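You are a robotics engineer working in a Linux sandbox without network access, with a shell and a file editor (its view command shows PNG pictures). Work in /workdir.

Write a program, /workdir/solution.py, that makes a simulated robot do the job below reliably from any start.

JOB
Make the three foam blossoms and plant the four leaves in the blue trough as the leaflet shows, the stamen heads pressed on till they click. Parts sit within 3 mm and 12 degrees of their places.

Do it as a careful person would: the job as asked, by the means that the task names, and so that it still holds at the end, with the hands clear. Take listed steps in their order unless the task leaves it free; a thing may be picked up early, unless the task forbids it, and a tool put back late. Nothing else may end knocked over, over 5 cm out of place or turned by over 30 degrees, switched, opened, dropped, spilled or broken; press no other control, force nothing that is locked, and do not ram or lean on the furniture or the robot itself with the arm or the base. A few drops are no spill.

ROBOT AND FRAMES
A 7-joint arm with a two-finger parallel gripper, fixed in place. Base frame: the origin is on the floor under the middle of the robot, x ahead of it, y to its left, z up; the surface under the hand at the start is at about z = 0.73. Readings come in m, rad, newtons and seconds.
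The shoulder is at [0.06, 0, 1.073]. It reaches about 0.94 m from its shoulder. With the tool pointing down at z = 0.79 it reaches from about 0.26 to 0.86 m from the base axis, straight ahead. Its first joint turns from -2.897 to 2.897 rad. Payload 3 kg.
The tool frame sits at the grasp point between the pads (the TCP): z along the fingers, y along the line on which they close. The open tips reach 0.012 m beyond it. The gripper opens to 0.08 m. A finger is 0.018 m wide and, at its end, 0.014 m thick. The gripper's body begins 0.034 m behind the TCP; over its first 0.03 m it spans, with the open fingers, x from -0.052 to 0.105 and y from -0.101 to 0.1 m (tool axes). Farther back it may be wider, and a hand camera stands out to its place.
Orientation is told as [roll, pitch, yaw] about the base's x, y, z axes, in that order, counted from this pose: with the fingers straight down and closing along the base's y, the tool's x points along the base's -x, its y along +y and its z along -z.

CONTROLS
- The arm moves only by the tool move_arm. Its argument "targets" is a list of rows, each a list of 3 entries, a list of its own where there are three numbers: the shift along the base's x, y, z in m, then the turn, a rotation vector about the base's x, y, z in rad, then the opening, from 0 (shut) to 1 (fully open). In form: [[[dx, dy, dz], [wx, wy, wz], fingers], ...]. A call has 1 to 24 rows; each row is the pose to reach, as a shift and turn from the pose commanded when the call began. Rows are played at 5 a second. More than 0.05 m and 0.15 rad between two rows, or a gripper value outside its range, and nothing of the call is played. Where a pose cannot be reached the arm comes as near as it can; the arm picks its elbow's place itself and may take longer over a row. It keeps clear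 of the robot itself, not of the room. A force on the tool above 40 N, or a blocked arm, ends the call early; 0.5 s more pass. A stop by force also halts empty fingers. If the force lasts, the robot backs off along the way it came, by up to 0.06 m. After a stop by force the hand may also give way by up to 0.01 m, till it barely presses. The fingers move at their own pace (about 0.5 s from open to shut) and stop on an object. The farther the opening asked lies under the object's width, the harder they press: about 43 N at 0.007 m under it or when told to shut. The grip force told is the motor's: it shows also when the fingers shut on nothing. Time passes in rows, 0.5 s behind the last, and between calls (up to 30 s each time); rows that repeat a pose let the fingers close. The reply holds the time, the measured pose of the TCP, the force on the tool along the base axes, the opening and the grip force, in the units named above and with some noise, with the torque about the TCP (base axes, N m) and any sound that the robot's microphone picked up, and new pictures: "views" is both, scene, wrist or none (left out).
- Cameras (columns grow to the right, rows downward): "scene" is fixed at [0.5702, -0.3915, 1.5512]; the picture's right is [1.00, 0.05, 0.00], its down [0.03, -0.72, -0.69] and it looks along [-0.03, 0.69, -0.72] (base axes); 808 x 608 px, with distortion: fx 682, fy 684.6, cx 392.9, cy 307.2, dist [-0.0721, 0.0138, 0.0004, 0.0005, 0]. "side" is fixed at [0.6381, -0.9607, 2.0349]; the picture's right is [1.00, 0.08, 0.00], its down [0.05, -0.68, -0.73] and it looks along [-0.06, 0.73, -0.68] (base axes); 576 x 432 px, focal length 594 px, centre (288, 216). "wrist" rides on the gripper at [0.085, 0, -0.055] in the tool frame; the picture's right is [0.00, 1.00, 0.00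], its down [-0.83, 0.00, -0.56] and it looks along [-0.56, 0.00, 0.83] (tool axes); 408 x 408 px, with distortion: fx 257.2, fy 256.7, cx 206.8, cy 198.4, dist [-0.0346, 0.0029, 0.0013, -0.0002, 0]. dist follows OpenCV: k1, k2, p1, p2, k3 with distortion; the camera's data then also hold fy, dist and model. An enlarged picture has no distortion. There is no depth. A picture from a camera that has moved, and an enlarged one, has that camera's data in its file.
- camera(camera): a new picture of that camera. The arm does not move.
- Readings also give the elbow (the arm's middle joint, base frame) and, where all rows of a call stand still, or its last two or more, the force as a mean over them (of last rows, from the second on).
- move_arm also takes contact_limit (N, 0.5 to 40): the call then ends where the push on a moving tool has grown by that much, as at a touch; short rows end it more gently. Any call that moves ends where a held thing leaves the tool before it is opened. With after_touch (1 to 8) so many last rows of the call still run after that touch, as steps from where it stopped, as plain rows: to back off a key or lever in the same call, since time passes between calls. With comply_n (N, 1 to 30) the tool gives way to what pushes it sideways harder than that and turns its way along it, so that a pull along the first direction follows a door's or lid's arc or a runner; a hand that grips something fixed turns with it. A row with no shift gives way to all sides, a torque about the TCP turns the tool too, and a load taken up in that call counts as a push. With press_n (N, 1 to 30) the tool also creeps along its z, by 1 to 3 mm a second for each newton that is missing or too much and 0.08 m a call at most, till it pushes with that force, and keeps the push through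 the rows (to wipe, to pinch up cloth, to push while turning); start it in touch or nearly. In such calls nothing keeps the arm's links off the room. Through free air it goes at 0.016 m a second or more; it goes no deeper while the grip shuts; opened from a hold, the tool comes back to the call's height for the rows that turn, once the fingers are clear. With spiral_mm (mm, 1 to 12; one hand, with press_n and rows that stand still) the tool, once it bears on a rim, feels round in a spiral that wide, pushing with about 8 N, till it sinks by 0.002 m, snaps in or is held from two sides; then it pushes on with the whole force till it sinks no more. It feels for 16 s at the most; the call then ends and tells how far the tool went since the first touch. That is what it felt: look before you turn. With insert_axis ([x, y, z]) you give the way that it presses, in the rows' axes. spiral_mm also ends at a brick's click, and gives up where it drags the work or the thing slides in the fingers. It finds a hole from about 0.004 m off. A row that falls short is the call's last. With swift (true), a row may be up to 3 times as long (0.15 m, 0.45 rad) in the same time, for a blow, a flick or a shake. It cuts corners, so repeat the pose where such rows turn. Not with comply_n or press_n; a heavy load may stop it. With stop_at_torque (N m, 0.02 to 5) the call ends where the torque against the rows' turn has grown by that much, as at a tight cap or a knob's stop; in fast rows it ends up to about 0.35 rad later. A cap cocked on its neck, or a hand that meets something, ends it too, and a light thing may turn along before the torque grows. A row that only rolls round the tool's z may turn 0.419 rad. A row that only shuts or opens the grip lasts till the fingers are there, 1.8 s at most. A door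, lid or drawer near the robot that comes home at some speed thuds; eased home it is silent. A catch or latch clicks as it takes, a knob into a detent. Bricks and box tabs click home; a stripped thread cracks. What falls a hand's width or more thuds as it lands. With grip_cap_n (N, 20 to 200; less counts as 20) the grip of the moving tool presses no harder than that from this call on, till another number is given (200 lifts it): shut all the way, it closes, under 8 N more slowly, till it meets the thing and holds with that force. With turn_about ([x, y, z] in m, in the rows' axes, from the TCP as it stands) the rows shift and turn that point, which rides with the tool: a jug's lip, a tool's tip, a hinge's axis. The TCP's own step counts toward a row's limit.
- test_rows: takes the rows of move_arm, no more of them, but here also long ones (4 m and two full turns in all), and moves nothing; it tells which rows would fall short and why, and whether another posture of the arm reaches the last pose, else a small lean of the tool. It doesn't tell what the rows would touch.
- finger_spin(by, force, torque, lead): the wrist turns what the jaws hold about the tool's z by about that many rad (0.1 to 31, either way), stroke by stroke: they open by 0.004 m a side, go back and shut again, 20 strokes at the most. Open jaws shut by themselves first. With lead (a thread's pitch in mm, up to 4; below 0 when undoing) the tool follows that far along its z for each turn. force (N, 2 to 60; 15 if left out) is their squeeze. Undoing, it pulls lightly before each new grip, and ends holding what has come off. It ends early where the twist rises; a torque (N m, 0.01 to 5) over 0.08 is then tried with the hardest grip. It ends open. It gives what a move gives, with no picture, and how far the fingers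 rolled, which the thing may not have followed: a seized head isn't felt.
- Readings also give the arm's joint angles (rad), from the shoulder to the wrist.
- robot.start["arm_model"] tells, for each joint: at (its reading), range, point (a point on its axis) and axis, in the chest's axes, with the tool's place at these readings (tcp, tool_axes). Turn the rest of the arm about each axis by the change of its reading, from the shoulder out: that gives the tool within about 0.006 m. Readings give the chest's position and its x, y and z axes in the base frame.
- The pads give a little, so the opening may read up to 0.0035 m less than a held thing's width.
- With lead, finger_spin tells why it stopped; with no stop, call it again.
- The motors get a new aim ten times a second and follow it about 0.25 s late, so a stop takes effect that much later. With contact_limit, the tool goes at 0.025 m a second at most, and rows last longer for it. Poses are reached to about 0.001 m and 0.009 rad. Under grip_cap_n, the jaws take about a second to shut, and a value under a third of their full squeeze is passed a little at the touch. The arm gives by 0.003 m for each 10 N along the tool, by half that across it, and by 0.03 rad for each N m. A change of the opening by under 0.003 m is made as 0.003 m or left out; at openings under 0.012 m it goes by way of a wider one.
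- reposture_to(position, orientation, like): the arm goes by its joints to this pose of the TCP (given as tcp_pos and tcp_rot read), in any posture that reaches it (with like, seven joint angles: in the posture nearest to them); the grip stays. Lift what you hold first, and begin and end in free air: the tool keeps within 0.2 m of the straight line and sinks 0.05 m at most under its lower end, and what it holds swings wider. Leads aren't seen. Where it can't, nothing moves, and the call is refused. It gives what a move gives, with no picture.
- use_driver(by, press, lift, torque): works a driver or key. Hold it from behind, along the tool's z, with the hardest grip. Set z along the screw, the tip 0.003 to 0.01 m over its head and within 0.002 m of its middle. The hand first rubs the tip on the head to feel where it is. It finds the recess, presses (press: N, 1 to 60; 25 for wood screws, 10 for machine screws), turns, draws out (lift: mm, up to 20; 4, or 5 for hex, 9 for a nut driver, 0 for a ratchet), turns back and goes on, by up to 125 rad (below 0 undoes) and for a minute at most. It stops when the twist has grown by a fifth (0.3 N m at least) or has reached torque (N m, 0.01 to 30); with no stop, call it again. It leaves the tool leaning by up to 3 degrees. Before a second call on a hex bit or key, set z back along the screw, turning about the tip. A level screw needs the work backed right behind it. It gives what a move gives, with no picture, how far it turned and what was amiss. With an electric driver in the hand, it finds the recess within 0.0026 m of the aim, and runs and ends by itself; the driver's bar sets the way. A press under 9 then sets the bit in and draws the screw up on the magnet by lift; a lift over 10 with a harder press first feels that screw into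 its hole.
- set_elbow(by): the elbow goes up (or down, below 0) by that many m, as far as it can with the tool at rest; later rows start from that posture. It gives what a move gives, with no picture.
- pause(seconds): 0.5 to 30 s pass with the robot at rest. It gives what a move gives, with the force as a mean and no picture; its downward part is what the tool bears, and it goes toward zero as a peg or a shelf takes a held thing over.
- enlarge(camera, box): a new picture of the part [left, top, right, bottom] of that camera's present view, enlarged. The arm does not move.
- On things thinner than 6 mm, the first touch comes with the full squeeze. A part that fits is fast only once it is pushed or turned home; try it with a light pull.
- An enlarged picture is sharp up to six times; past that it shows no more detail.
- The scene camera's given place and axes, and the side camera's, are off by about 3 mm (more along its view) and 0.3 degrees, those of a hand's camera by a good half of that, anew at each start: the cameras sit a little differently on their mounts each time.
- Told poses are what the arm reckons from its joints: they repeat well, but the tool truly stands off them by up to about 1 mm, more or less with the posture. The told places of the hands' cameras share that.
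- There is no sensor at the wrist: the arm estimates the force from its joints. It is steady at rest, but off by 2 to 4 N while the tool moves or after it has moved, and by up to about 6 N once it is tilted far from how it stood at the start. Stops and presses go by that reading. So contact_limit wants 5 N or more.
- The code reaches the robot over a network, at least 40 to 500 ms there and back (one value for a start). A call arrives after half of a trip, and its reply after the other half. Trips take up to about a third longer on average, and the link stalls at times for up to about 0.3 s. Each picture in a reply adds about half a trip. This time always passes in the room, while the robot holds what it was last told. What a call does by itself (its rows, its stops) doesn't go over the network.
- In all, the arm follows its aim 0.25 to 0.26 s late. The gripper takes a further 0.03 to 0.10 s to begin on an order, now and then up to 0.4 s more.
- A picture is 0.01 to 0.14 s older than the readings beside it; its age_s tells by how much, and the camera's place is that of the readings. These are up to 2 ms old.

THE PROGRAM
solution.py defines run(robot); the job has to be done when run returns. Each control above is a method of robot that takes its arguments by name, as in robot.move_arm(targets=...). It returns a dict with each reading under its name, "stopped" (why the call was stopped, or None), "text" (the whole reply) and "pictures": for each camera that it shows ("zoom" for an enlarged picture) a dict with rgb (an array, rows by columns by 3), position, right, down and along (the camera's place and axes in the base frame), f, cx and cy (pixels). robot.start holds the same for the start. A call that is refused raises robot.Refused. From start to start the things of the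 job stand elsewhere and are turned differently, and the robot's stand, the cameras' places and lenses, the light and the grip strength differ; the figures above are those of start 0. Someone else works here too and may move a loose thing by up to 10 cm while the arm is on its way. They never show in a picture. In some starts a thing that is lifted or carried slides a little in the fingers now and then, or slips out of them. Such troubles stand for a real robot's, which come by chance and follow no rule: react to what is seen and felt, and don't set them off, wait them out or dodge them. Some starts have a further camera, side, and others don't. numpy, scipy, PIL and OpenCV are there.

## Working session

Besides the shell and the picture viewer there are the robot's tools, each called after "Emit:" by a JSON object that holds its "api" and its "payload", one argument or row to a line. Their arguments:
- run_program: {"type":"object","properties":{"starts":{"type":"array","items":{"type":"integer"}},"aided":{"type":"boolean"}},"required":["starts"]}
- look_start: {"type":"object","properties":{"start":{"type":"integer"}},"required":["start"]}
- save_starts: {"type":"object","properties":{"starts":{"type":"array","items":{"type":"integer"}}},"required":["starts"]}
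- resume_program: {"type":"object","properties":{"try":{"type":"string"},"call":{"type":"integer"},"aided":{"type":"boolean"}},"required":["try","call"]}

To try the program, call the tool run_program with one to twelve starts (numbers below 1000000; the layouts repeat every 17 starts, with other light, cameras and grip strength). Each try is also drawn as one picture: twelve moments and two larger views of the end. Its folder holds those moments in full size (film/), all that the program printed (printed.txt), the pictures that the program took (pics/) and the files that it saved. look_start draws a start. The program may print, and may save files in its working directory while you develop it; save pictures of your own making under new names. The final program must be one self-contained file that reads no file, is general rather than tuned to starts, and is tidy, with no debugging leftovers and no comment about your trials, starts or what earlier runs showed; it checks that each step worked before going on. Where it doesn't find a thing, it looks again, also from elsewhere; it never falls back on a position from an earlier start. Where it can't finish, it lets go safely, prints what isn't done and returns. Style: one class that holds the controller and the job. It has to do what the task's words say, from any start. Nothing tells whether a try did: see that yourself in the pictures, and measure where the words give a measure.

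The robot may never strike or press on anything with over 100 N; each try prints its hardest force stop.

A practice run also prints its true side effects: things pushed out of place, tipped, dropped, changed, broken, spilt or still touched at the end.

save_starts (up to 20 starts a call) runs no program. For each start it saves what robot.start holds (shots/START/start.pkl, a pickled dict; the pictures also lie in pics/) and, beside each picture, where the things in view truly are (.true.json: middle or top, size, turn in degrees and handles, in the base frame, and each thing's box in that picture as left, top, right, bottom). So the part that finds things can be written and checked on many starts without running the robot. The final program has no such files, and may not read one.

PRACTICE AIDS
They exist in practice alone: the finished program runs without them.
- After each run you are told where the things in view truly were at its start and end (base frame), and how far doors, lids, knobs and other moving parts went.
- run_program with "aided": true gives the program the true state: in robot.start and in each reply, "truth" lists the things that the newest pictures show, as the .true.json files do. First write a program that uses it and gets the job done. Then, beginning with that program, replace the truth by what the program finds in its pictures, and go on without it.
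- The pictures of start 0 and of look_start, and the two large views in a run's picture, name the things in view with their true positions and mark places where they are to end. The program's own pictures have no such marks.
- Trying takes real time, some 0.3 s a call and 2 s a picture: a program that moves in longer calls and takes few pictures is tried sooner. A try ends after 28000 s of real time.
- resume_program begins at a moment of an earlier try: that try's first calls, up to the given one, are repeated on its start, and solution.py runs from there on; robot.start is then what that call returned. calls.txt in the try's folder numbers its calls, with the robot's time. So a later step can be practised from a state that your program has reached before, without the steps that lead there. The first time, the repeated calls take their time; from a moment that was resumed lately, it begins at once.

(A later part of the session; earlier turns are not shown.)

Emit:
{"api": "run_program", "payload": {
  "starts": [129,130,131,132,133,134,135,136,137,138,139,140]
}}

```text
start 129: the program ran to its end; ended at 2548 s after 1843 calls; force stops 0; side effects: none; picture: runs/065_start129/film.png
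truly, at the start (base frame, m): calyx middle [0.398, 0.467, 0.742], turned 59.0 degrees; large petal layer middle [0.239, 0.639, 0.742], turned 174.0 degrees; medium petal layer middle [0.332, 0.505, 0.743], turned -60.0 degrees; small petal layer middle [0.439, 0.423, 0.744], turned -27.0 degrees; calyx middle [0.58, 0.6, 0.742], turned -135.0 degrees; large petal layer middle [0.281, 0.723, 0.738], turned -147.0 degrees; medium petal layer middle [0.392, 0.619, 0.743], turned -11.0 degrees; small petal layer middle [0.512, 0.394, 0.744], turned 69.0 degrees; calyx middle [0.489, 0.614, 0.742], turned -116.0 degrees; large petal layer middle [0.325, 0.803, 0.736], turned 113.0 degrees; medium petal layer middle [0.459, 0.687, 0.743], turned 14.0 degrees; small petal layer middle [0.577, 0.349, 0.744], turned -8.0 degrees; leaf pick middle [0.635, 0.174, 0.736], turned -166.0 degrees; leaf pick middle [0.735, 0.014, 0.745], turned -55.0 degrees; leaf pick middle [0.836, 0.347, 0.751], turned -131.0 degrees; leaf pick middle [0.857, 0.309, 0.751], turned -133.0 degrees
truly, at the end (base frame, m): calyx middle [0.695, 0.391, 0.812], turned 26.0 degrees; large petal layer middle [0.559, 0.524, 0.824], turned 174.0 degrees; medium petal layer middle [0.696, 0.389, 0.832], turned -62.0 degrees; small petal layer middle [0.561, 0.524, 0.84], turned -45.0 degrees; calyx middle [0.559, 0.525, 0.812], turned 169.0 degrees; large petal layer middle [0.626, 0.457, 0.842], turned 170.0 degrees; medium petal layer middle [0.628, 0.457, 0.85], turned -8.0 degrees; small petal layer middle [0.694, 0.391, 0.84], turned 94.0 degrees; calyx middle [0.626, 0.456, 0.83], turned -116.0 degrees; large petal layer middle [0.694, 0.392, 0.824], turned 98.0 degrees; medium petal layer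 middle [0.561, 0.525, 0.832], turned -8.0 degrees; small petal layer middle [0.628, 0.458, 0.858], turned 24.0 degrees; leaf pick middle [0.683, 0.307, 0.779], turned -81.0 degrees; leaf pick middle [0.609, 0.366, 0.779], turned -120.0 degrees; leaf pick middle [0.536, 0.439, 0.779], turned -150.0 degrees; leaf pick middle [0.477, 0.512, 0.779], turned 173.0 degrees
planted 19

start 130: the program ran to its end; ended at 2091 s after 1563 calls; force stops 0; side effects: none; picture: runs/065_start130/film.png
truly, at the start (base frame, m): calyx middle [0.284, 0.415, 0.742], turned -112.0 degrees; large petal layer middle [0.147, 0.574, 0.742], turned -67.0 degrees; medium petal layer middle [0.23, 0.454, 0.743], turned 56.0 degrees; small petal layer middle [0.352, 0.335, 0.744], turned -24.0 degrees; calyx middle [0.496, 0.552, 0.742], turned -82.0 degrees; large petal layer middle [0.257, 0.612, 0.742], turned -20.0 degrees; medium petal layer middle [0.34, 0.551, 0.743], turned 139.0 degrees; small petal layer middle [0.432, 0.289, 0.744], turned -2.0 degrees; calyx middle [0.561, 0.495, 0.742], turned 39.0 degrees; large petal layer middle [0.279, 0.73, 0.737], turned 133.0 degrees; medium petal layer middle [0.382, 0.686, 0.743], turned -63.0 degrees; small petal layer middle [0.495, 0.226, 0.744], turned 23.0 degrees; leaf pick middle [0.659, 0.054, 0.751], turned 71.0 degrees; leaf pick middle [0.663, -0.061, 0.745], turned -99.0 degrees; leaf pick middle [0.904, 0.24, 0.751], turned 92.0 degrees; leaf pick middle [0.828, 0.316, 0.745], turned 180.0 degrees
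truly, at the end (base frame, m): calyx middle [0.623, 0.318, 0.812], turned -116.0 degrees; large petal layer middle [0.556, 0.385, 0.842], turned -117.0 degrees; medium petal layer middle [0.556, 0.388, 0.85], turned 63.0 degrees; small petal layer middle [0.624, 0.318, 0.84], turned -45.0 degrees; calyx middle [0.555, 0.385, 0.83], turned -115.0 degrees; large petal layer middle [0.624, 0.319, 0.824], turned -45.0 degrees; medium petal layer middle [0.488, 0.454, 0.832], turned 136.0 degrees; small petal layer middle [0.49, 0.454, 0.84], turned 28.0 degrees; calyx middle [0.49, 0.453, 0.812], turned -45.0 degrees; large petal layer middle [0.488, 0.455, 0.824], turned 107.0 degrees; medium petal layer middle [0.624, 0.318, 0.832], turned -82.0 degrees; small petal layer middle [0.557, 0.387, 0.858], turned 26.0 degrees; leaf pick middle [0.612, 0.236, 0.779], turned -80.0 degrees; leaf pick middle [0.406, 0.442, 0.779], turned 171.0 degrees; leaf pick middle [0.465, 0.369, 0.779], turned -150.0 degrees; leaf pick middle [0.539, 0.296, 0.779], turned -119.0 degrees
planted 19

start 131: the program ran to its end; ended at 1631 s after 1344 calls; force stops 0; side effects: none; picture: runs/065_start131/film.png
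truly, at the start (base frame, m): calyx middle [0.135, 0.528, 0.742], turned -45.0 degrees; large petal layer middle [0.009, 0.779, 0.736], turned -48.0 degrees; medium petal layer middle [0.036, 0.566, 0.743], turned 22.0 degrees; small petal layer middle [0.181, 0.567, 0.744], turned 112.0 degrees; calyx middle [0.391, 0.613, 0.742], turned -54.0 degrees; large petal layer middle [0.081, 0.718, 0.742], turned -20.0 degrees; medium petal layer middle [0.085, 0.471, 0.739], turned 90.0 degrees; small petal layer middle [0.238, 0.451, 0.744], turned 32.0 degrees; calyx middle [0.429, 0.573, 0.742], turned -148.0 degrees; large petal layer middle [-0.016, 0.66, 0.742], turned 3.0 degrees; medium petal layer middle [0.117, 0.613, 0.743], turned -137.0 degrees; small petal layer middle [0.335, 0.34, 0.744], turned 178.0 degrees; leaf pick middle [0.655, 0.333, 0.751], turned 123.0 degrees; leaf pick middle [0.414, 0.244, 0.743], turned 159.0 degrees; leaf pick middle [0.545, 0.381, 0.746], turned -91.0 degrees; leaf pick middle [0.634, 0.155, 0.745], turned -120.0 degrees
truly, at the end (base frame, m): calyx middle [0.446, 0.424, 0.812], turned -116.0 degrees; large petal layer middle [0.381, 0.491, 0.842], turned -44.0 degrees; medium petal layer middle [0.447, 0.426, 0.832], turned -10.0 degrees; small petal layer middle [0.312, 0.561, 0.84], turned 94.0 degrees; calyx middle [0.312, 0.558, 0.812], turned -113.0 degrees; large petal layer middle [0.448, 0.425, 0.824], turned -44.0 degrees; medium petal layer middle [0.38, 0.493, 0.85], turned -9.0 degrees; small petal layer middle [0.38, 0.493, 0.858], turned 30.0 degrees; calyx middle [0.379, 0.491, 0.83], turned -121.0 degrees; large petal layer middle [0.313, 0.559, 0.824], turned -46.0 degrees; medium petal layer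 middle [0.311, 0.559, 0.832], turned -152.0 degrees; small petal layer middle [0.445, 0.425, 0.84], turned 172.0 degrees; leaf pick middle [0.289, 0.474, 0.779], turned -150.0 degrees; leaf pick middle [0.362, 0.402, 0.779], turned -120.0 degrees; leaf pick middle [0.436, 0.342, 0.779], turned -78.0 degrees; leaf pick middle [0.229, 0.548, 0.779], turned 172.0 degrees
planted 19

start 132: the program ran to its end; ended at 2047 s after 1577 calls; force stops 0; side effects: none; picture: runs/065_start132/film.png
truly, at the start (base frame, m): calyx middle [0.37, 0.434, 0.742], turned 55.0 degrees; large petal layer middle [0.351, 0.529, 0.742], turned -62.0 degrees; medium petal layer middle [0.388, 0.303, 0.738], turned -149.0 degrees; small petal layer middle [0.434, 0.372, 0.744], turned 3.0 degrees; calyx middle [0.542, 0.595, 0.742], turned -113.0 degrees; large petal layer middle [0.319, 0.64, 0.742], turned 105.0 degrees; medium petal layer middle [0.242, 0.447, 0.738], turned -142.0 degrees; small petal layer middle [0.514, 0.313, 0.744], turned 13.0 degrees; calyx middle [0.672, 0.436, 0.742], turned 73.0 degrees; large petal layer middle [0.351, 0.764, 0.736], turned 161.0 degrees; medium petal layer middle [0.464, 0.694, 0.743], turned 139.0 degrees; small petal layer middle [0.574, 0.232, 0.744], turned -88.0 degrees; leaf pick middle [0.875, 0.203, 0.751], turned -169.0 degrees; leaf pick middle [0.703, 0.181, 0.743], turned -18.0 degrees; leaf pick middle [0.633, 0.025, 0.745], turned -67.0 degrees; leaf pick middle [0.732, 0.055, 0.751], turned 159.0 degrees
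truly, at the end (base frame, m): calyx middle [0.693, 0.321, 0.812], turned 27.0 degrees; large petal layer middle [0.691, 0.319, 0.824], turned -116.0 degrees; medium petal layer middle [0.556, 0.454, 0.832], turned -154.0 degrees; small petal layer middle [0.693, 0.319, 0.84], turned -44.0 degrees; calyx middle [0.624, 0.386, 0.83], turned -115.0 degrees; large petal layer middle [0.558, 0.456, 0.824], turned 27.0 degrees; medium petal layer middle [0.691, 0.321, 0.832], turned 135.0 degrees; small petal layer middle [0.558, 0.455, 0.84], turned 29.0 degrees; calyx middle [0.557, 0.456, 0.812], turned 99.0 degrees; large petal layer middle [0.625, 0.389, 0.842], turned 99.0 degrees; medium petal layer middle [0.623, 0.388, 0.85], turned 134.0 degrees; small petal layer middle [0.624, 0.387, 0.858], turned -117.0 degrees; leaf pick middle [0.606, 0.297, 0.779], turned -121.0 degrees; leaf pick middle [0.679, 0.237, 0.779], turned -83.0 degrees; leaf pick middle [0.474, 0.443, 0.779], turned 173.0 degrees; leaf pick middle [0.534, 0.37, 0.779], turned -150.0 degrees
planted 19

start 133: the program ran to its end; ended at 2050 s after 1475 calls; force stops 0; side effects: none; picture: runs/065_start133/film.png
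truly, at the start (base frame, m): calyx middle [0.395, 0.458, 0.742], turned 144.0 degrees; large petal layer middle [0.255, 0.557, 0.742], turned -66.0 degrees; medium petal layer middle [0.314, 0.383, 0.739], turned 44.0 degrees; small petal layer middle [0.403, 0.388, 0.744], turned -27.0 degrees; calyx middle [0.419, 0.541, 0.742], turned -86.0 degrees; large petal layer middle [0.293, 0.647, 0.742], turned -20.0 degrees; medium petal layer middle [0.439, 0.669, 0.743], turned 80.0 degrees; small petal layer middle [0.494, 0.329, 0.744], turned 34.0 degrees; calyx middle [0.652, 0.486, 0.742], turned 152.0 degrees; large petal layer middle [0.343, 0.728, 0.742], turned 89.0 degrees; medium petal layer middle [0.226, 0.459, 0.738], turned -107.0 degrees; small petal layer middle [0.531, 0.261, 0.744], turned 23.0 degrees; leaf pick middle [0.563, 0.093, 0.745], turned -145.0 degrees; leaf pick middle [0.689, 0.201, 0.758], turned -45.0 degrees; leaf pick middle [0.864, 0.245, 0.751], turned -123.0 degrees; leaf pick middle [0.845, 0.317, 0.741], turned 120.0 degrees
truly, at the end (base frame, m): calyx middle [0.591, 0.423, 0.83], turned 102.0 degrees; large petal layer middle [0.524, 0.487, 0.824], turned -116.0 degrees; medium petal layer middle [0.592, 0.422, 0.85], turned -9.0 degrees; small petal layer middle [0.525, 0.488, 0.84], turned -46.0 degrees; calyx middle [0.658, 0.353, 0.812], turned -116.0 degrees; large petal layer middle [0.66, 0.354, 0.824], turned -42.0 degrees; medium petal layer middle [0.525, 0.49, 0.832], turned 65.0 degrees; small petal layer middle [0.592, 0.422, 0.858], turned 30.0 degrees; calyx middle [0.524, 0.491, 0.812], turned 95.0 degrees; large petal layer middle [0.592, 0.422, 0.842], turned 28.0 degrees; medium petal layer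 middle [0.657, 0.354, 0.832], turned -153.0 degrees; small petal layer middle [0.659, 0.354, 0.84], turned -44.0 degrees; leaf pick middle [0.648, 0.272, 0.779], turned -78.0 degrees; leaf pick middle [0.441, 0.477, 0.779], turned 172.0 degrees; leaf pick middle [0.501, 0.404, 0.779], turned -150.0 degrees; leaf pick middle [0.574, 0.331, 0.779], turned -119.0 degrees
planted 19

start 134: the program ran to its end; ended at 1922 s after 1419 calls; force stops 0; side effects: none; picture: runs/065_start134/film.png
truly, at the start (base frame, m): calyx middle [0.018, 0.606, 0.742], turned 171.0 degrees; large petal layer middle [-0.185, 0.478, 0.742], turned -163.0 degrees; medium petal layer middle [-0.162, 0.387, 0.738], turned 57.0 degrees; small petal layer middle [0.101, 0.488, 0.744], turned 59.0 degrees; calyx middle [0.008, 0.552, 0.742], turned 25.0 degrees; large petal layer middle [-0.209, 0.605, 0.739], turned -167.0 degrees; medium petal layer middle [0.047, 0.383, 0.737], turned -39.0 degrees; small petal layer middle [0.192, 0.489, 0.744], turned 47.0 degrees; calyx middle [0.126, 0.688, 0.742], turned -11.0 degrees; large petal layer middle [-0.189, 0.693, 0.742], turned 70.0 degrees; medium petal layer middle [-0.084, 0.714, 0.743], turned -106.0 degrees; small petal layer middle [0.27, 0.505, 0.744], turned 6.0 degrees; leaf pick middle [0.577, 0.434, 0.751], turned 71.0 degrees; leaf pick middle [0.502, 0.401, 0.746], turned 29.0 degrees; leaf pick middle [0.417, 0.658, 0.745], turned 40.0 degrees; leaf pick middle [0.574, 0.655, 0.751], turned 20.0 degrees
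truly, at the end (base frame, m): calyx middle [0.219, 0.617, 0.83], turned 145.0 degrees; large petal layer middle [0.22, 0.617, 0.842], turned 145.0 degrees; medium petal layer middle [0.316, 0.616, 0.832], turned -36.0 degrees; small petal layer middle [0.125, 0.617, 0.84], turned 72.0 degrees; calyx middle [0.317, 0.616, 0.812], turned 1.0 degrees; large petal layer middle [0.314, 0.617, 0.824], turned 144.0 degrees; medium petal layer middle [0.22, 0.615, 0.85], turned -107.0 degrees; small petal layer middle [0.316, 0.616, 0.84], turned 2.0 degrees; calyx middle [0.126, 0.615, 0.812], turned -70.0 degrees; large petal layer middle [0.126, 0.618, 0.824], turned 72.0 degrees; medium petal layer middle [0.125, 0.615, 0.832], turned -108.0 degrees; small petal layer middle [0.221, 0.617, 0.858], turned 73.0 degrees; leaf pick middle [0.075, 0.549, 0.779], turned -143.0 degrees; leaf pick middle [0.272, 0.539, 0.779], turned -75.0 degrees; leaf pick middle [0.366, 0.549, 0.779], turned -37.0 degrees; leaf pick middle [0.169, 0.54, 0.779], turned -105.0 degrees
planted 19

start 135: the program ran to its end; ended at 1744 s after 1265 calls; force stops 0; side effects: none; picture: runs/065_start135/film.png
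truly, at the start (base frame, m): calyx middle [0.349, 0.468, 0.742], turned 81.0 degrees; large petal layer middle [0.2, 0.485, 0.742], turned 137.0 degrees; medium petal layer middle [0.326, 0.686, 0.743], turned -30.0 degrees; small petal layer middle [0.334, 0.355, 0.744], turned -162.0 degrees; calyx middle [0.401, 0.53, 0.742], turned 1.0 degrees; large petal layer middle [0.137, 0.53, 0.742], turned 140.0 degrees; medium petal layer middle [0.138, 0.417, 0.739], turned 89.0 degrees; small petal layer middle [0.416, 0.261, 0.744], turned 88.0 degrees; calyx middle [0.636, 0.335, 0.742], turned 102.0 degrees; large petal layer middle [0.171, 0.652, 0.736], turned 23.0 degrees; medium petal layer middle [0.405, 0.644, 0.738], turned -154.0 degrees; small petal layer middle [0.482, 0.217, 0.744], turned -94.0 degrees; leaf pick middle [0.544, 0.092, 0.743], turned 152.0 degrees; leaf pick middle [0.644, -0.044, 0.745], turned 163.0 degrees; leaf pick middle [0.676, 0.224, 0.743], turned 144.0 degrees; leaf pick middle [0.789, 0.198, 0.751], turned -11.0 degrees
truly, at the end (base frame, m): calyx middle [0.522, 0.352, 0.83], turned 27.0 degrees; large petal layer middle [0.453, 0.419, 0.824], turned 101.0 degrees; medium petal layer middle [0.454, 0.417, 0.832], turned -81.0 degrees; small petal layer middle [0.452, 0.418, 0.84], turned 169.0 degrees; calyx middle [0.589, 0.283, 0.812], turned -44.0 degrees; large petal layer middle [0.521, 0.352, 0.842], turned 100.0 degrees; medium petal layer middle [0.589, 0.284, 0.832], turned -7.0 degrees; small petal layer middle [0.52, 0.352, 0.858], turned 101.0 degrees; calyx middle [0.453, 0.42, 0.812], turned 101.0 degrees; large petal layer middle [0.589, 0.283, 0.824], turned -44.0 degrees; medium petal layer middle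 [0.52, 0.35, 0.85], turned -152.0 degrees; small petal layer middle [0.587, 0.283, 0.84], turned -116.0 degrees; leaf pick middle [0.503, 0.26, 0.779], turned -120.0 degrees; leaf pick middle [0.37, 0.408, 0.779], turned 167.0 degrees; leaf pick middle [0.576, 0.2, 0.779], turned -82.0 degrees; leaf pick middle [0.43, 0.333, 0.779], turned -150.0 degrees
planted 19

start 136: the program ran to its end; ended at 2175 s after 1657 calls; force stops 0; side effects: none; picture: runs/065_start136/film.png
truly, at the start (base frame, m): calyx middle [0.358, 0.471, 0.742], turned -120.0 degrees; large petal layer middle [0.419, 0.75, 0.742], turned -120.0 degrees; medium petal layer middle [0.287, 0.539, 0.743], turned 120.0 degrees; small petal layer middle [0.478, 0.445, 0.744], turned -141.0 degrees; calyx middle [0.43, 0.472, 0.742], turned 125.0 degrees; large petal layer middle [0.295, 0.694, 0.742], turned 26.0 degrees; medium petal layer middle [0.392, 0.619, 0.743], turned -11.0 degrees; small petal layer middle [0.52, 0.397, 0.744], turned 140.0 degrees; calyx middle [0.583, 0.597, 0.742], turned 15.0 degrees; large petal layer middle [0.332, 0.806, 0.736], turned -136.0 degrees; medium petal layer middle [0.459, 0.667, 0.743], turned -138.0 degrees; small petal layer middle [0.585, 0.33, 0.744], turned 55.0 degrees; leaf pick middle [0.596, 0.127, 0.744], turned -65.0 degrees; leaf pick middle [0.783, 0.033, 0.745], turned 45.0 degrees; leaf pick middle [0.636, 0.106, 0.749], turned -119.0 degrees; leaf pick middle [0.838, 0.341, 0.751], turned 64.0 degrees
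truly, at the end (base frame, m): calyx middle [0.692, 0.39, 0.812], turned 175.0 degrees; large petal layer middle [0.559, 0.523, 0.824], turned -114.0 degrees; medium petal layer middle [0.694, 0.392, 0.832], turned 67.0 degrees; small petal layer middle [0.559, 0.523, 0.84], turned -119.0 degrees; calyx middle [0.627, 0.458, 0.83], turned 98.0 degrees; large petal layer middle [0.628, 0.456, 0.842], turned -43.0 degrees; medium petal layer middle [0.628, 0.457, 0.85], turned -9.0 degrees; small petal layer middle [0.693, 0.391, 0.84], turned 100.0 degrees; calyx middle [0.561, 0.523, 0.812], turned -45.0 degrees; large petal layer middle [0.692, 0.389, 0.824], turned 171.0 degrees; medium petal layer middle [0.559, 0.523, 0.832], turned -153.0 degrees; small petal layer middle [0.627, 0.457, 0.858], turned 25.0 degrees; leaf pick middle [0.536, 0.439, 0.779], turned -150.0 degrees; leaf pick middle [0.683, 0.307, 0.779], turned -79.0 degrees; leaf pick middle [0.476, 0.513, 0.779], turned 170.0 degrees; leaf pick middle [0.609, 0.366, 0.779], turned -120.0 degrees
planted 19

start 137: the program ran to its end; ended at 1440 s after 1176 calls; force stops 0; side effects: none; picture: runs/065_start137/film.png
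truly, at the start (base frame, m): calyx middle [0.326, 0.41, 0.742], turned 12.0 degrees; large petal layer middle [0.19, 0.544, 0.742], turned -45.0 degrees; medium petal layer middle [0.24, 0.477, 0.743], turned -63.0 degrees; small petal layer middle [0.367, 0.335, 0.744], turned 9.0 degrees; calyx middle [0.424, 0.537, 0.742], turned -71.0 degrees; large petal layer middle [0.174, 0.669, 0.736], turned 41.0 degrees; medium petal layer middle [0.321, 0.549, 0.743], turned -11.0 degrees; small petal layer middle [0.432, 0.289, 0.744], turned -2.0 degrees; calyx middle [0.649, 0.378, 0.742], turned -117.0 degrees; large petal layer middle [0.263, 0.754, 0.736], turned 100.0 degrees; medium petal layer middle [0.418, 0.654, 0.743], turned -35.0 degrees; small petal layer middle [0.512, 0.24, 0.744], turned -44.0 degrees; leaf pick middle [0.697, 0.246, 0.744], turned -74.0 degrees; leaf pick middle [0.741, -0.04, 0.745], turned 78.0 degrees; leaf pick middle [0.614, 0.02, 0.748], turned 43.0 degrees; leaf pick middle [0.861, 0.256, 0.751], turned 141.0 degrees
truly, at the end (base frame, m): calyx middle [0.624, 0.317, 0.812], turned -44.0 degrees; large petal layer middle [0.488, 0.452, 0.824], turned -115.0 degrees; medium petal layer middle [0.623, 0.318, 0.832], turned -80.0 degrees; small petal layer middle [0.49, 0.452, 0.84], turned -46.0 degrees; calyx middle [0.555, 0.384, 0.83], turned -116.0 degrees; large petal layer middle [0.624, 0.318, 0.824], turned -45.0 degrees; medium petal layer middle [0.49, 0.454, 0.832], turned -8.0 degrees; small petal layer middle [0.624, 0.319, 0.84], turned -43.0 degrees; calyx middle [0.49, 0.452, 0.812], turned -44.0 degrees; large petal layer middle [0.557, 0.387, 0.842], turned 27.0 degrees; medium petal layer middle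 [0.556, 0.385, 0.85], turned -81.0 degrees; small petal layer middle [0.556, 0.385, 0.858], turned -45.0 degrees; leaf pick middle [0.612, 0.236, 0.779], turned -79.0 degrees; leaf pick middle [0.405, 0.441, 0.779], turned 173.0 degrees; leaf pick middle [0.538, 0.295, 0.779], turned -120.0 degrees; leaf pick middle [0.465, 0.369, 0.779], turned -151.0 degrees
planted 19

start 138: the program ran to its end; ended at 1597 s after 1329 calls; force stops 0; side effects: none; picture: runs/065_start138/film.png
truly, at the start (base frame, m): calyx middle [0.141, 0.491, 0.742], turned -98.0 degrees; large petal layer middle [-0.016, 0.648, 0.742], turned -25.0 degrees; medium petal layer middle [0.02, 0.553, 0.743], turned 109.0 degrees; small petal layer middle [0.191, 0.459, 0.744], turned -27.0 degrees; calyx middle [0.425, 0.583, 0.742], turned 131.0 degrees; large petal layer middle [0.039, 0.77, 0.738], turned -48.0 degrees; medium petal layer middle [0.222, 0.721, 0.743], turned 74.0 degrees; small petal layer middle [0.255, 0.395, 0.744], turned -2.0 degrees; calyx middle [0.361, 0.595, 0.742], turned 29.0 degrees; large petal layer middle [0.102, 0.836, 0.737], turned -132.0 degrees; medium petal layer middle [0.249, 0.803, 0.737], turned 50.0 degrees; small petal layer middle [0.317, 0.36, 0.744], turned 47.0 degrees; leaf pick middle [0.514, 0.292, 0.751], turned 64.0 degrees; leaf pick middle [0.712, 0.247, 0.746], turned -9.0 degrees; leaf pick middle [0.654, 0.338, 0.751], turned 5.0 degrees; leaf pick middle [0.622, 0.41, 0.749], turned -132.0 degrees
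truly, at the end (base frame, m): calyx middle [0.445, 0.425, 0.812], turned 174.0 degrees; large petal layer middle [0.312, 0.559, 0.824], turned -43.0 degrees; medium petal layer middle [0.446, 0.426, 0.832], turned 64.0 degrees; small petal layer middle [0.312, 0.558, 0.84], turned -44.0 degrees; calyx middle [0.378, 0.493, 0.83], turned 93.0 degrees; large petal layer middle [0.378, 0.491, 0.842], turned -114.0 degrees; medium petal layer middle [0.312, 0.561, 0.832], turned 64.0 degrees; small petal layer middle [0.447, 0.425, 0.84], turned -44.0 degrees; calyx middle [0.31, 0.561, 0.812], turned 99.0 degrees; large petal layer middle [0.445, 0.424, 0.824], turned -117.0 degrees; medium petal layer middle [0.38, 0.492, 0.85], turned -11.0 degrees; small petal layer middle [0.379, 0.493, 0.858], turned 99.0 degrees; leaf pick middle [0.228, 0.548, 0.779], turned 171.0 degrees; leaf pick middle [0.288, 0.474, 0.779], turned -150.0 degrees; leaf pick middle [0.435, 0.342, 0.779], turned -80.0 degrees; leaf pick middle [0.362, 0.401, 0.779], turned -118.0 degrees
planted 19

start 139: the program ran to its end; ended at 2249 s after 1545 calls; force stops 0; side effects: none; picture: runs/065_start139/film.png
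truly, at the start (base frame, m): calyx middle [0.325, 0.45, 0.742], turned -123.0 degrees; large petal layer middle [0.148, 0.638, 0.736], turned 51.0 degrees; medium petal layer middle [0.228, 0.445, 0.743], turned -137.0 degrees; small petal layer middle [0.515, 0.521, 0.744], turned -144.0 degrees; calyx middle [0.442, 0.553, 0.742], turned 165.0 degrees; large petal layer middle [0.257, 0.612, 0.742], turned -20.0 degrees; medium petal layer middle [0.346, 0.547, 0.743], turned 48.0 degrees; small petal layer middle [0.46, 0.267, 0.744], turned -177.0 degrees; calyx middle [0.311, 0.388, 0.742], turned -47.0 degrees; large petal layer middle [0.235, 0.718, 0.736], turned 91.0 degrees; medium petal layer middle [0.408, 0.677, 0.743], turned 14.0 degrees; small petal layer middle [0.524, 0.237, 0.744], turned 131.0 degrees; leaf pick middle [0.621, 0.006, 0.735], turned 168.0 degrees; leaf pick middle [0.836, 0.295, 0.745], turned 157.0 degrees; leaf pick middle [0.686, 0.232, 0.743], turned 163.0 degrees; leaf pick middle [0.752, 0.265, 0.758], turned -45.0 degrees
truly, at the end (base frame, m): calyx middle [0.549, 0.39, 0.83], turned 175.0 degrees; large petal layer middle [0.552, 0.39, 0.842], turned 35.0 degrees; medium petal layer middle [0.618, 0.324, 0.832], turned 137.0 degrees; small petal layer middle [0.618, 0.323, 0.84], turned 170.0 degrees; calyx middle [0.481, 0.456, 0.812], turned 175.0 degrees; large petal layer middle [0.62, 0.323, 0.824], turned -42.0 degrees; medium petal layer middle [0.483, 0.457, 0.832], turned 64.0 degrees; small petal layer middle [0.481, 0.456, 0.84], turned 173.0 degrees; calyx middle [0.618, 0.322, 0.812], turned -115.0 degrees; large petal layer middle [0.481, 0.455, 0.824], turned 172.0 degrees; medium petal layer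 middle [0.552, 0.39, 0.85], turned -8.0 degrees; small petal layer middle [0.55, 0.39, 0.858], turned 99.0 degrees; leaf pick middle [0.46, 0.37, 0.779], turned -149.0 degrees; leaf pick middle [0.4, 0.443, 0.779], turned 172.0 degrees; leaf pick middle [0.61, 0.24, 0.779], turned -77.0 degrees; leaf pick middle [0.534, 0.298, 0.779], turned -119.0 degrees
planted 19

start 140: the program ran to its end; ended at 2124 s after 1325 calls; force stops 0; side effects: none; picture: runs/065_start140/film.png
truly, at the start (base frame, m): calyx middle [0.536, 0.509, 0.742], turned -86.0 degrees; large petal layer middle [0.223, 0.542, 0.742], turned 21.0 degrees; medium petal layer middle [0.247, 0.382, 0.739], turned 69.0 degrees; small petal layer middle [0.482, 0.55, 0.744], turned 62.0 degrees; calyx middle [0.433, 0.489, 0.742], turned 127.0 degrees; large petal layer middle [0.282, 0.602, 0.742], turned -53.0 degrees; medium petal layer middle [0.303, 0.457, 0.743], turned 166.0 degrees; small petal layer middle [0.52, 0.262, 0.744], turned 134.0 degrees; calyx middle [0.575, 0.467, 0.742], turned -169.0 degrees; large petal layer middle [0.374, 0.658, 0.742], turned -86.0 degrees; medium petal layer middle [0.368, 0.526, 0.743], turned 53.0 degrees; small petal layer middle [0.554, 0.19, 0.744], turned -159.0 degrees; leaf pick middle [0.614, 0.013, 0.752], turned -34.0 degrees; leaf pick middle [0.649, -0.035, 0.744], turned -138.0 degrees; leaf pick middle [0.832, 0.145, 0.751], turned -25.0 degrees; leaf pick middle [0.848, 0.261, 0.745], turned -49.0 degrees
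truly, at the end (base frame, m): calyx middle [0.59, 0.349, 0.83], turned -115.0 degrees; large petal layer middle [0.66, 0.283, 0.824], turned -46.0 degrees; medium petal layer middle [0.66, 0.284, 0.832], turned -8.0 degrees; small petal layer middle [0.525, 0.419, 0.84], turned 28.0 degrees; calyx middle [0.658, 0.286, 0.812], turned 101.0 degrees; large petal layer middle [0.591, 0.349, 0.842], turned -119.0 degrees; medium petal layer middle [0.59, 0.351, 0.85], turned 135.0 degrees; small petal layer middle [0.591, 0.351, 0.858], turned 172.0 degrees; calyx middle [0.524, 0.42, 0.812], turned 102.0 degrees; large petal layer middle [0.524, 0.417, 0.824], turned -117.0 degrees; medium petal layer middle [0.525, 0.42, 0.832], turned 64.0 degrees; small petal layer middle [0.657, 0.284, 0.84], turned 170.0 degrees; leaf pick middle [0.501, 0.333, 0.779], turned -150.0 degrees; leaf pick middle [0.441, 0.408, 0.779], turned 168.0 degrees; leaf pick middle [0.647, 0.201, 0.779], turned -80.0 degrees; leaf pick middle [0.574, 0.26, 0.779], turned -119.0 degrees
planted 19
```

```bash
cd /workdir && ls && sh ev.sh 065_start129 | tail -40
```

```text
__pycache__
b.sh
base.py
cal38.pkl
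chk1.py
chk10.py
chk11.py
chk12.py
chk13.py
chk14.py
chk15.py
chk16.py
chk17.py
chk18.py
chk19.py
chk2.py
chk20.py
chk21.py
chk22.py
chk23.py
chk24.py
chk25.py
chk26.py
chk27.py
chk28.py
chk29.py
chk3.py
chk30.py
chk31.py
chk32.py
chk33.py
chk34.py
chk35.py
chk36.py
chk37.py
chk38.py
chk39.py
chk4.py
chk40.py
chk41.py
chk42.py
chk43.py
chk44.py
chk5.py
chk6.py
chk7.py
chk8.py
chk9.py
dbg.py
dev.py
e1.py
e2.py
e3.py
e4.py
e5.py
e6.py
ed1.py
ed10.py
ed11.py
ed12.py
ed13.py
ed14.py
ed15.py
ed16.py
ed17.py
ed18.py
ed19.py
ed2.py
ed20.py
ed3.py
ed4.py
ed5.py
ed6.py
ed7.py
ed8.py
ed9.py
ev.sh
far.py
fit2.py
fit3.py
fit4.py
fit5.py
fit6.py
fit_trough.py
hand1.py
hd1.py
hd2.py
hd3.py
hd4.py
hd5.py
hd6.py
last.sh
layouts.pkl
lg.sh
log.txt
mem.py
mk.py
mont.py
off.py
off2.py
off3.py
off4.py
off5.py
pics
q1.py
q2.py
q3.py
q4.py
q5.py
q6.py
q7.py
runs
seg.sh
shapes.pkl
shapes2.pkl
shots
solution.py
src
src_032
src_033
src_037
src_038
src_039
src_043
src_044
src_051
src_052
src_055
src_061
src_062
src_065
st.py
start0
sub.py
t1.py
t2.py
t3.py
t4.py
t5.py
t6.py
tl.py
trough0.pkl
trough1.pkl
troughs.pkl
tw.py
v
vw1.py
which
xbase.py
065_start129 V le4#100:N[no way to take],Ss,(bad 0.8 a6.0/161)Hh= le3#198:N[no way to take],N[no way to take],Ssmsmr,Ss,Hs,Hh=0.5/8/0 le2#407:R^r,S^sms,Hh= le1#557:Ssmsms,Ss,(bad 1.0 a6.1/109)Hh=.... + + +... + la2#934:Hhmh= la3#987:Rh=... + + +... sm1#1146:H^[is not in the fi],Hh= sm2#1195:R^h= sm3#1226:H^[is not in the fi],H^h(bad 0.5 a0.2/8),(bad 0.7 a0.2/8)R[is not in the fi]V,V=0.5/0/5...0.5/0/5 he1#1464:R^r,Hh=!P he2#1668:Hh=2.3/0/0!P he3#1726:Rr,Hh=2.4/1/0!P.... END 19 #1843 t
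```

```bash
cd /workdir && cat src/q_job.py
```

```text
    # ------------------------------------------------------------ planning

    def free_spots(self, near):
        """A few clear places on the mat, away from all that is tall, and in easy reach."""
        spots = np.array([(x, y, MAT[2, 1])
                          for x in np.arange(-0.37, 0.34, 0.02) for y in np.arange(-0.14, 0.09, 0.02)])
        spots, points = spots[support_height(spots) == MAT[2, 1]], np.concatenate([EDGES, self.things()])
        low, tall = [cKDTree(some[:, :2]).query(spots[:, :2])[0] for some in (points, points[points[:, 2] > -0.01])]
        reach = np.linalg.norm((spots - self.arm.points[0])[:, :2], axis=1)
        cost = (np.maximum(0, 0.05 - low) * 100 + np.maximum(0, 0.11 - tall) * 40
                + np.maximum(0.08, np.abs(reach - 0.58)) * 12 + np.linalg.norm(spots - near, axis=1))
        best = []
        for _ in range(3):
            best.append(spots[cost.argmin()])
            cost += np.linalg.norm(spots - best[-1], axis=1) < 0.07
        return best

    def targets(self, slot, part):
        """The poses in which the part might be let go: in its place, or where it can be taken better."""
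        others = cKDTree(np.concatenate([self.fixed_points(), self.loose_points(part)]))
        aside = part.rests + (stand_targets(self.trough) if part.kind == "leaf" else [])
        aside = [target for target in aside if others.query(part_points(part, target.pose))[0].min() > 0.008]
        end_on = part is self.held and part.kind == "head" and sight_angle(inverse(part.in_hand)) < SIDE_ON - 10
        return aside + (home_targets(slot, self.trough) if slot.name and not end_on else [])

    def reach_costs(self, tools):
        """Postures for the poses, and their costs; the hand must also get away from there, upwards and backwards."""
        postures, cost = self.best_postures(tools, self.things())
        for away in (shifted(tools, UP * 0.045), backed_off(tools)):
            after, reached = solve(self.arm, away, postures, 10)
            cost += np.where(reached & (np.abs(after - postures).max(1) < 0.6), strain(self.arm, after) / 2, np.inf)
        return postures, cost

    def best_placing(self, part, grasps, targets):
        """The cheapest pair of a grasp and a target, with the arm's postures for taking and for setting down."""
        count, best, held = len(grasps.cost), Record(cost=np.inf), part is self.held
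        table = Record(poses=np.array([each.pose for each in targets]),
                       stands=np.array([each.role == "stand" for each in targets]))
        cost = np.add.outer([target.cost for target in targets], grasps.cost).ravel()
        for first in range(0, len(cost), 20000):
            pairs = np.arange(first, min(first + 20000, len(cost)))
            tools, lifts = pairings(table, grasps, pairs)
            shallow = np.where(lifts < (12 if held else 10.5) * MM, 0.04 * (lifts / MM) ** 2, np.inf)
            cost[pairs] += lean_cost(self.arm, tools) + shallow
        order, fixed, loose = np.flatnonzero(np.isfinite(cost)), self.fixed_points(), self.loose_points(part)
        first, taking = np.tile(self.posture, (count, 1)), np.full(count, 0 if held else np.nan)
        for batch in np.array_split(order[np.argsort(cost[order])], len(order) // 150 + 1):
            if not len(batch) or cost[batch[0]] > best.cost - 0.8:
                break
            batch = batch[~np.isinf(taking[batch % count])]
            cost[batch] += crowding_cost(pairings(table, grasps, batch)[0], grasps.spread[batch % count], fixed, loose)
            batch = batch[np.argsort(cost[batch])[:min(50, np.sum(cost[batch] < best.cost))]]
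            if not len(batch):
                continue
            new = np.unique(batch[np.isnan(taking[batch % count])] % count)
            if len(new):
                first[new], taking[new] = self.reach_costs(part.pose @ grasps.tools[new])
            tools, lifts = pairings(table, grasps, batch)
            last, setting = self.reach_costs(tools)
            total = cost[batch] + taking[batch % count] + setting
            if total.min() < best.cost:
                k = total.argmin()
                target, grasp = Record(**vars(targets[batch[k] // count])), batch[k] % count
                target.pose, target.rise = shifted(target.pose, target.way * lifts[k]), target.rise - lifts[k]
                best = Record(cost=total[k], grasp=chosen(grasps, grasp), target=target,
                              first=first[grasp], last=last[k])
        return best if best.cost < np.inf else None

    def possible(self, part, grasps):
        """Those of the grasps for which there is room; one that would catch another part too is a last resort."""
        place = shifted(part.pose, UP * np.clip(-room_gap(apply(part.pose, MODELS[part.kind].vertices)).min(), -MM, MM))
        grasps, loose = rated(grasps, lean_cost(self.arm, place @ grasps.tools)), self.loose_points(part)
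        grasps = rated(grasps, crowding_cost(place @ grasps.tools, grasps.spread, self.fixed_points(), loose))
        near = loose[np.linalg.norm(loose - middle_of(part), axis=1) < 0.045]
        penalty = 8 if self.setbacks(part) > 2 else np.inf
        return rated(grasps, np.where(between_pads(place @ grasps.tools, grasps.spread, near), penalty, 0))

    def plan(self, part, slot):
        """The grasp that takes the part farthest towards its place, if any. After setbacks, chance has a say."""
        part.rests = rest_targets(part, self.free_spots(middle_of(part)))
        targets, whim = self.targets(slot, part), self.random.normal(size=(3, 3)) * min(1.2, 0.4 * self.setbacks(part))
        grasps = self.possible(part, GRASPS[part.kind])
        placing = self.best_placing(part, rated(grasps, np.sum(grasps.tools[:, :3, :3] * whim, (1, 2))), targets)
        for grasps in makeshift_grasps(part) if not placing else []:
            grasps = self.possible(part, grasps)
            grasps = rated(grasps, np.sum(grasps.tools[:, :3, :3] * whim, (1, 2)))
            if part.kind == "leaf":
                grasps = clear_of("leaf", grasps)
            placing = self.best_placing(part, chosen(grasps, np.argsort(grasps.cost)[:600]),
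                                        [target for target in targets if target.role == "rest"])
            if placing:
                break
        return placing

    def setbacks(self, part):
        return sum(np.linalg.norm(point - middle_of(part)) < 0.03 for point in self.awkward)
```

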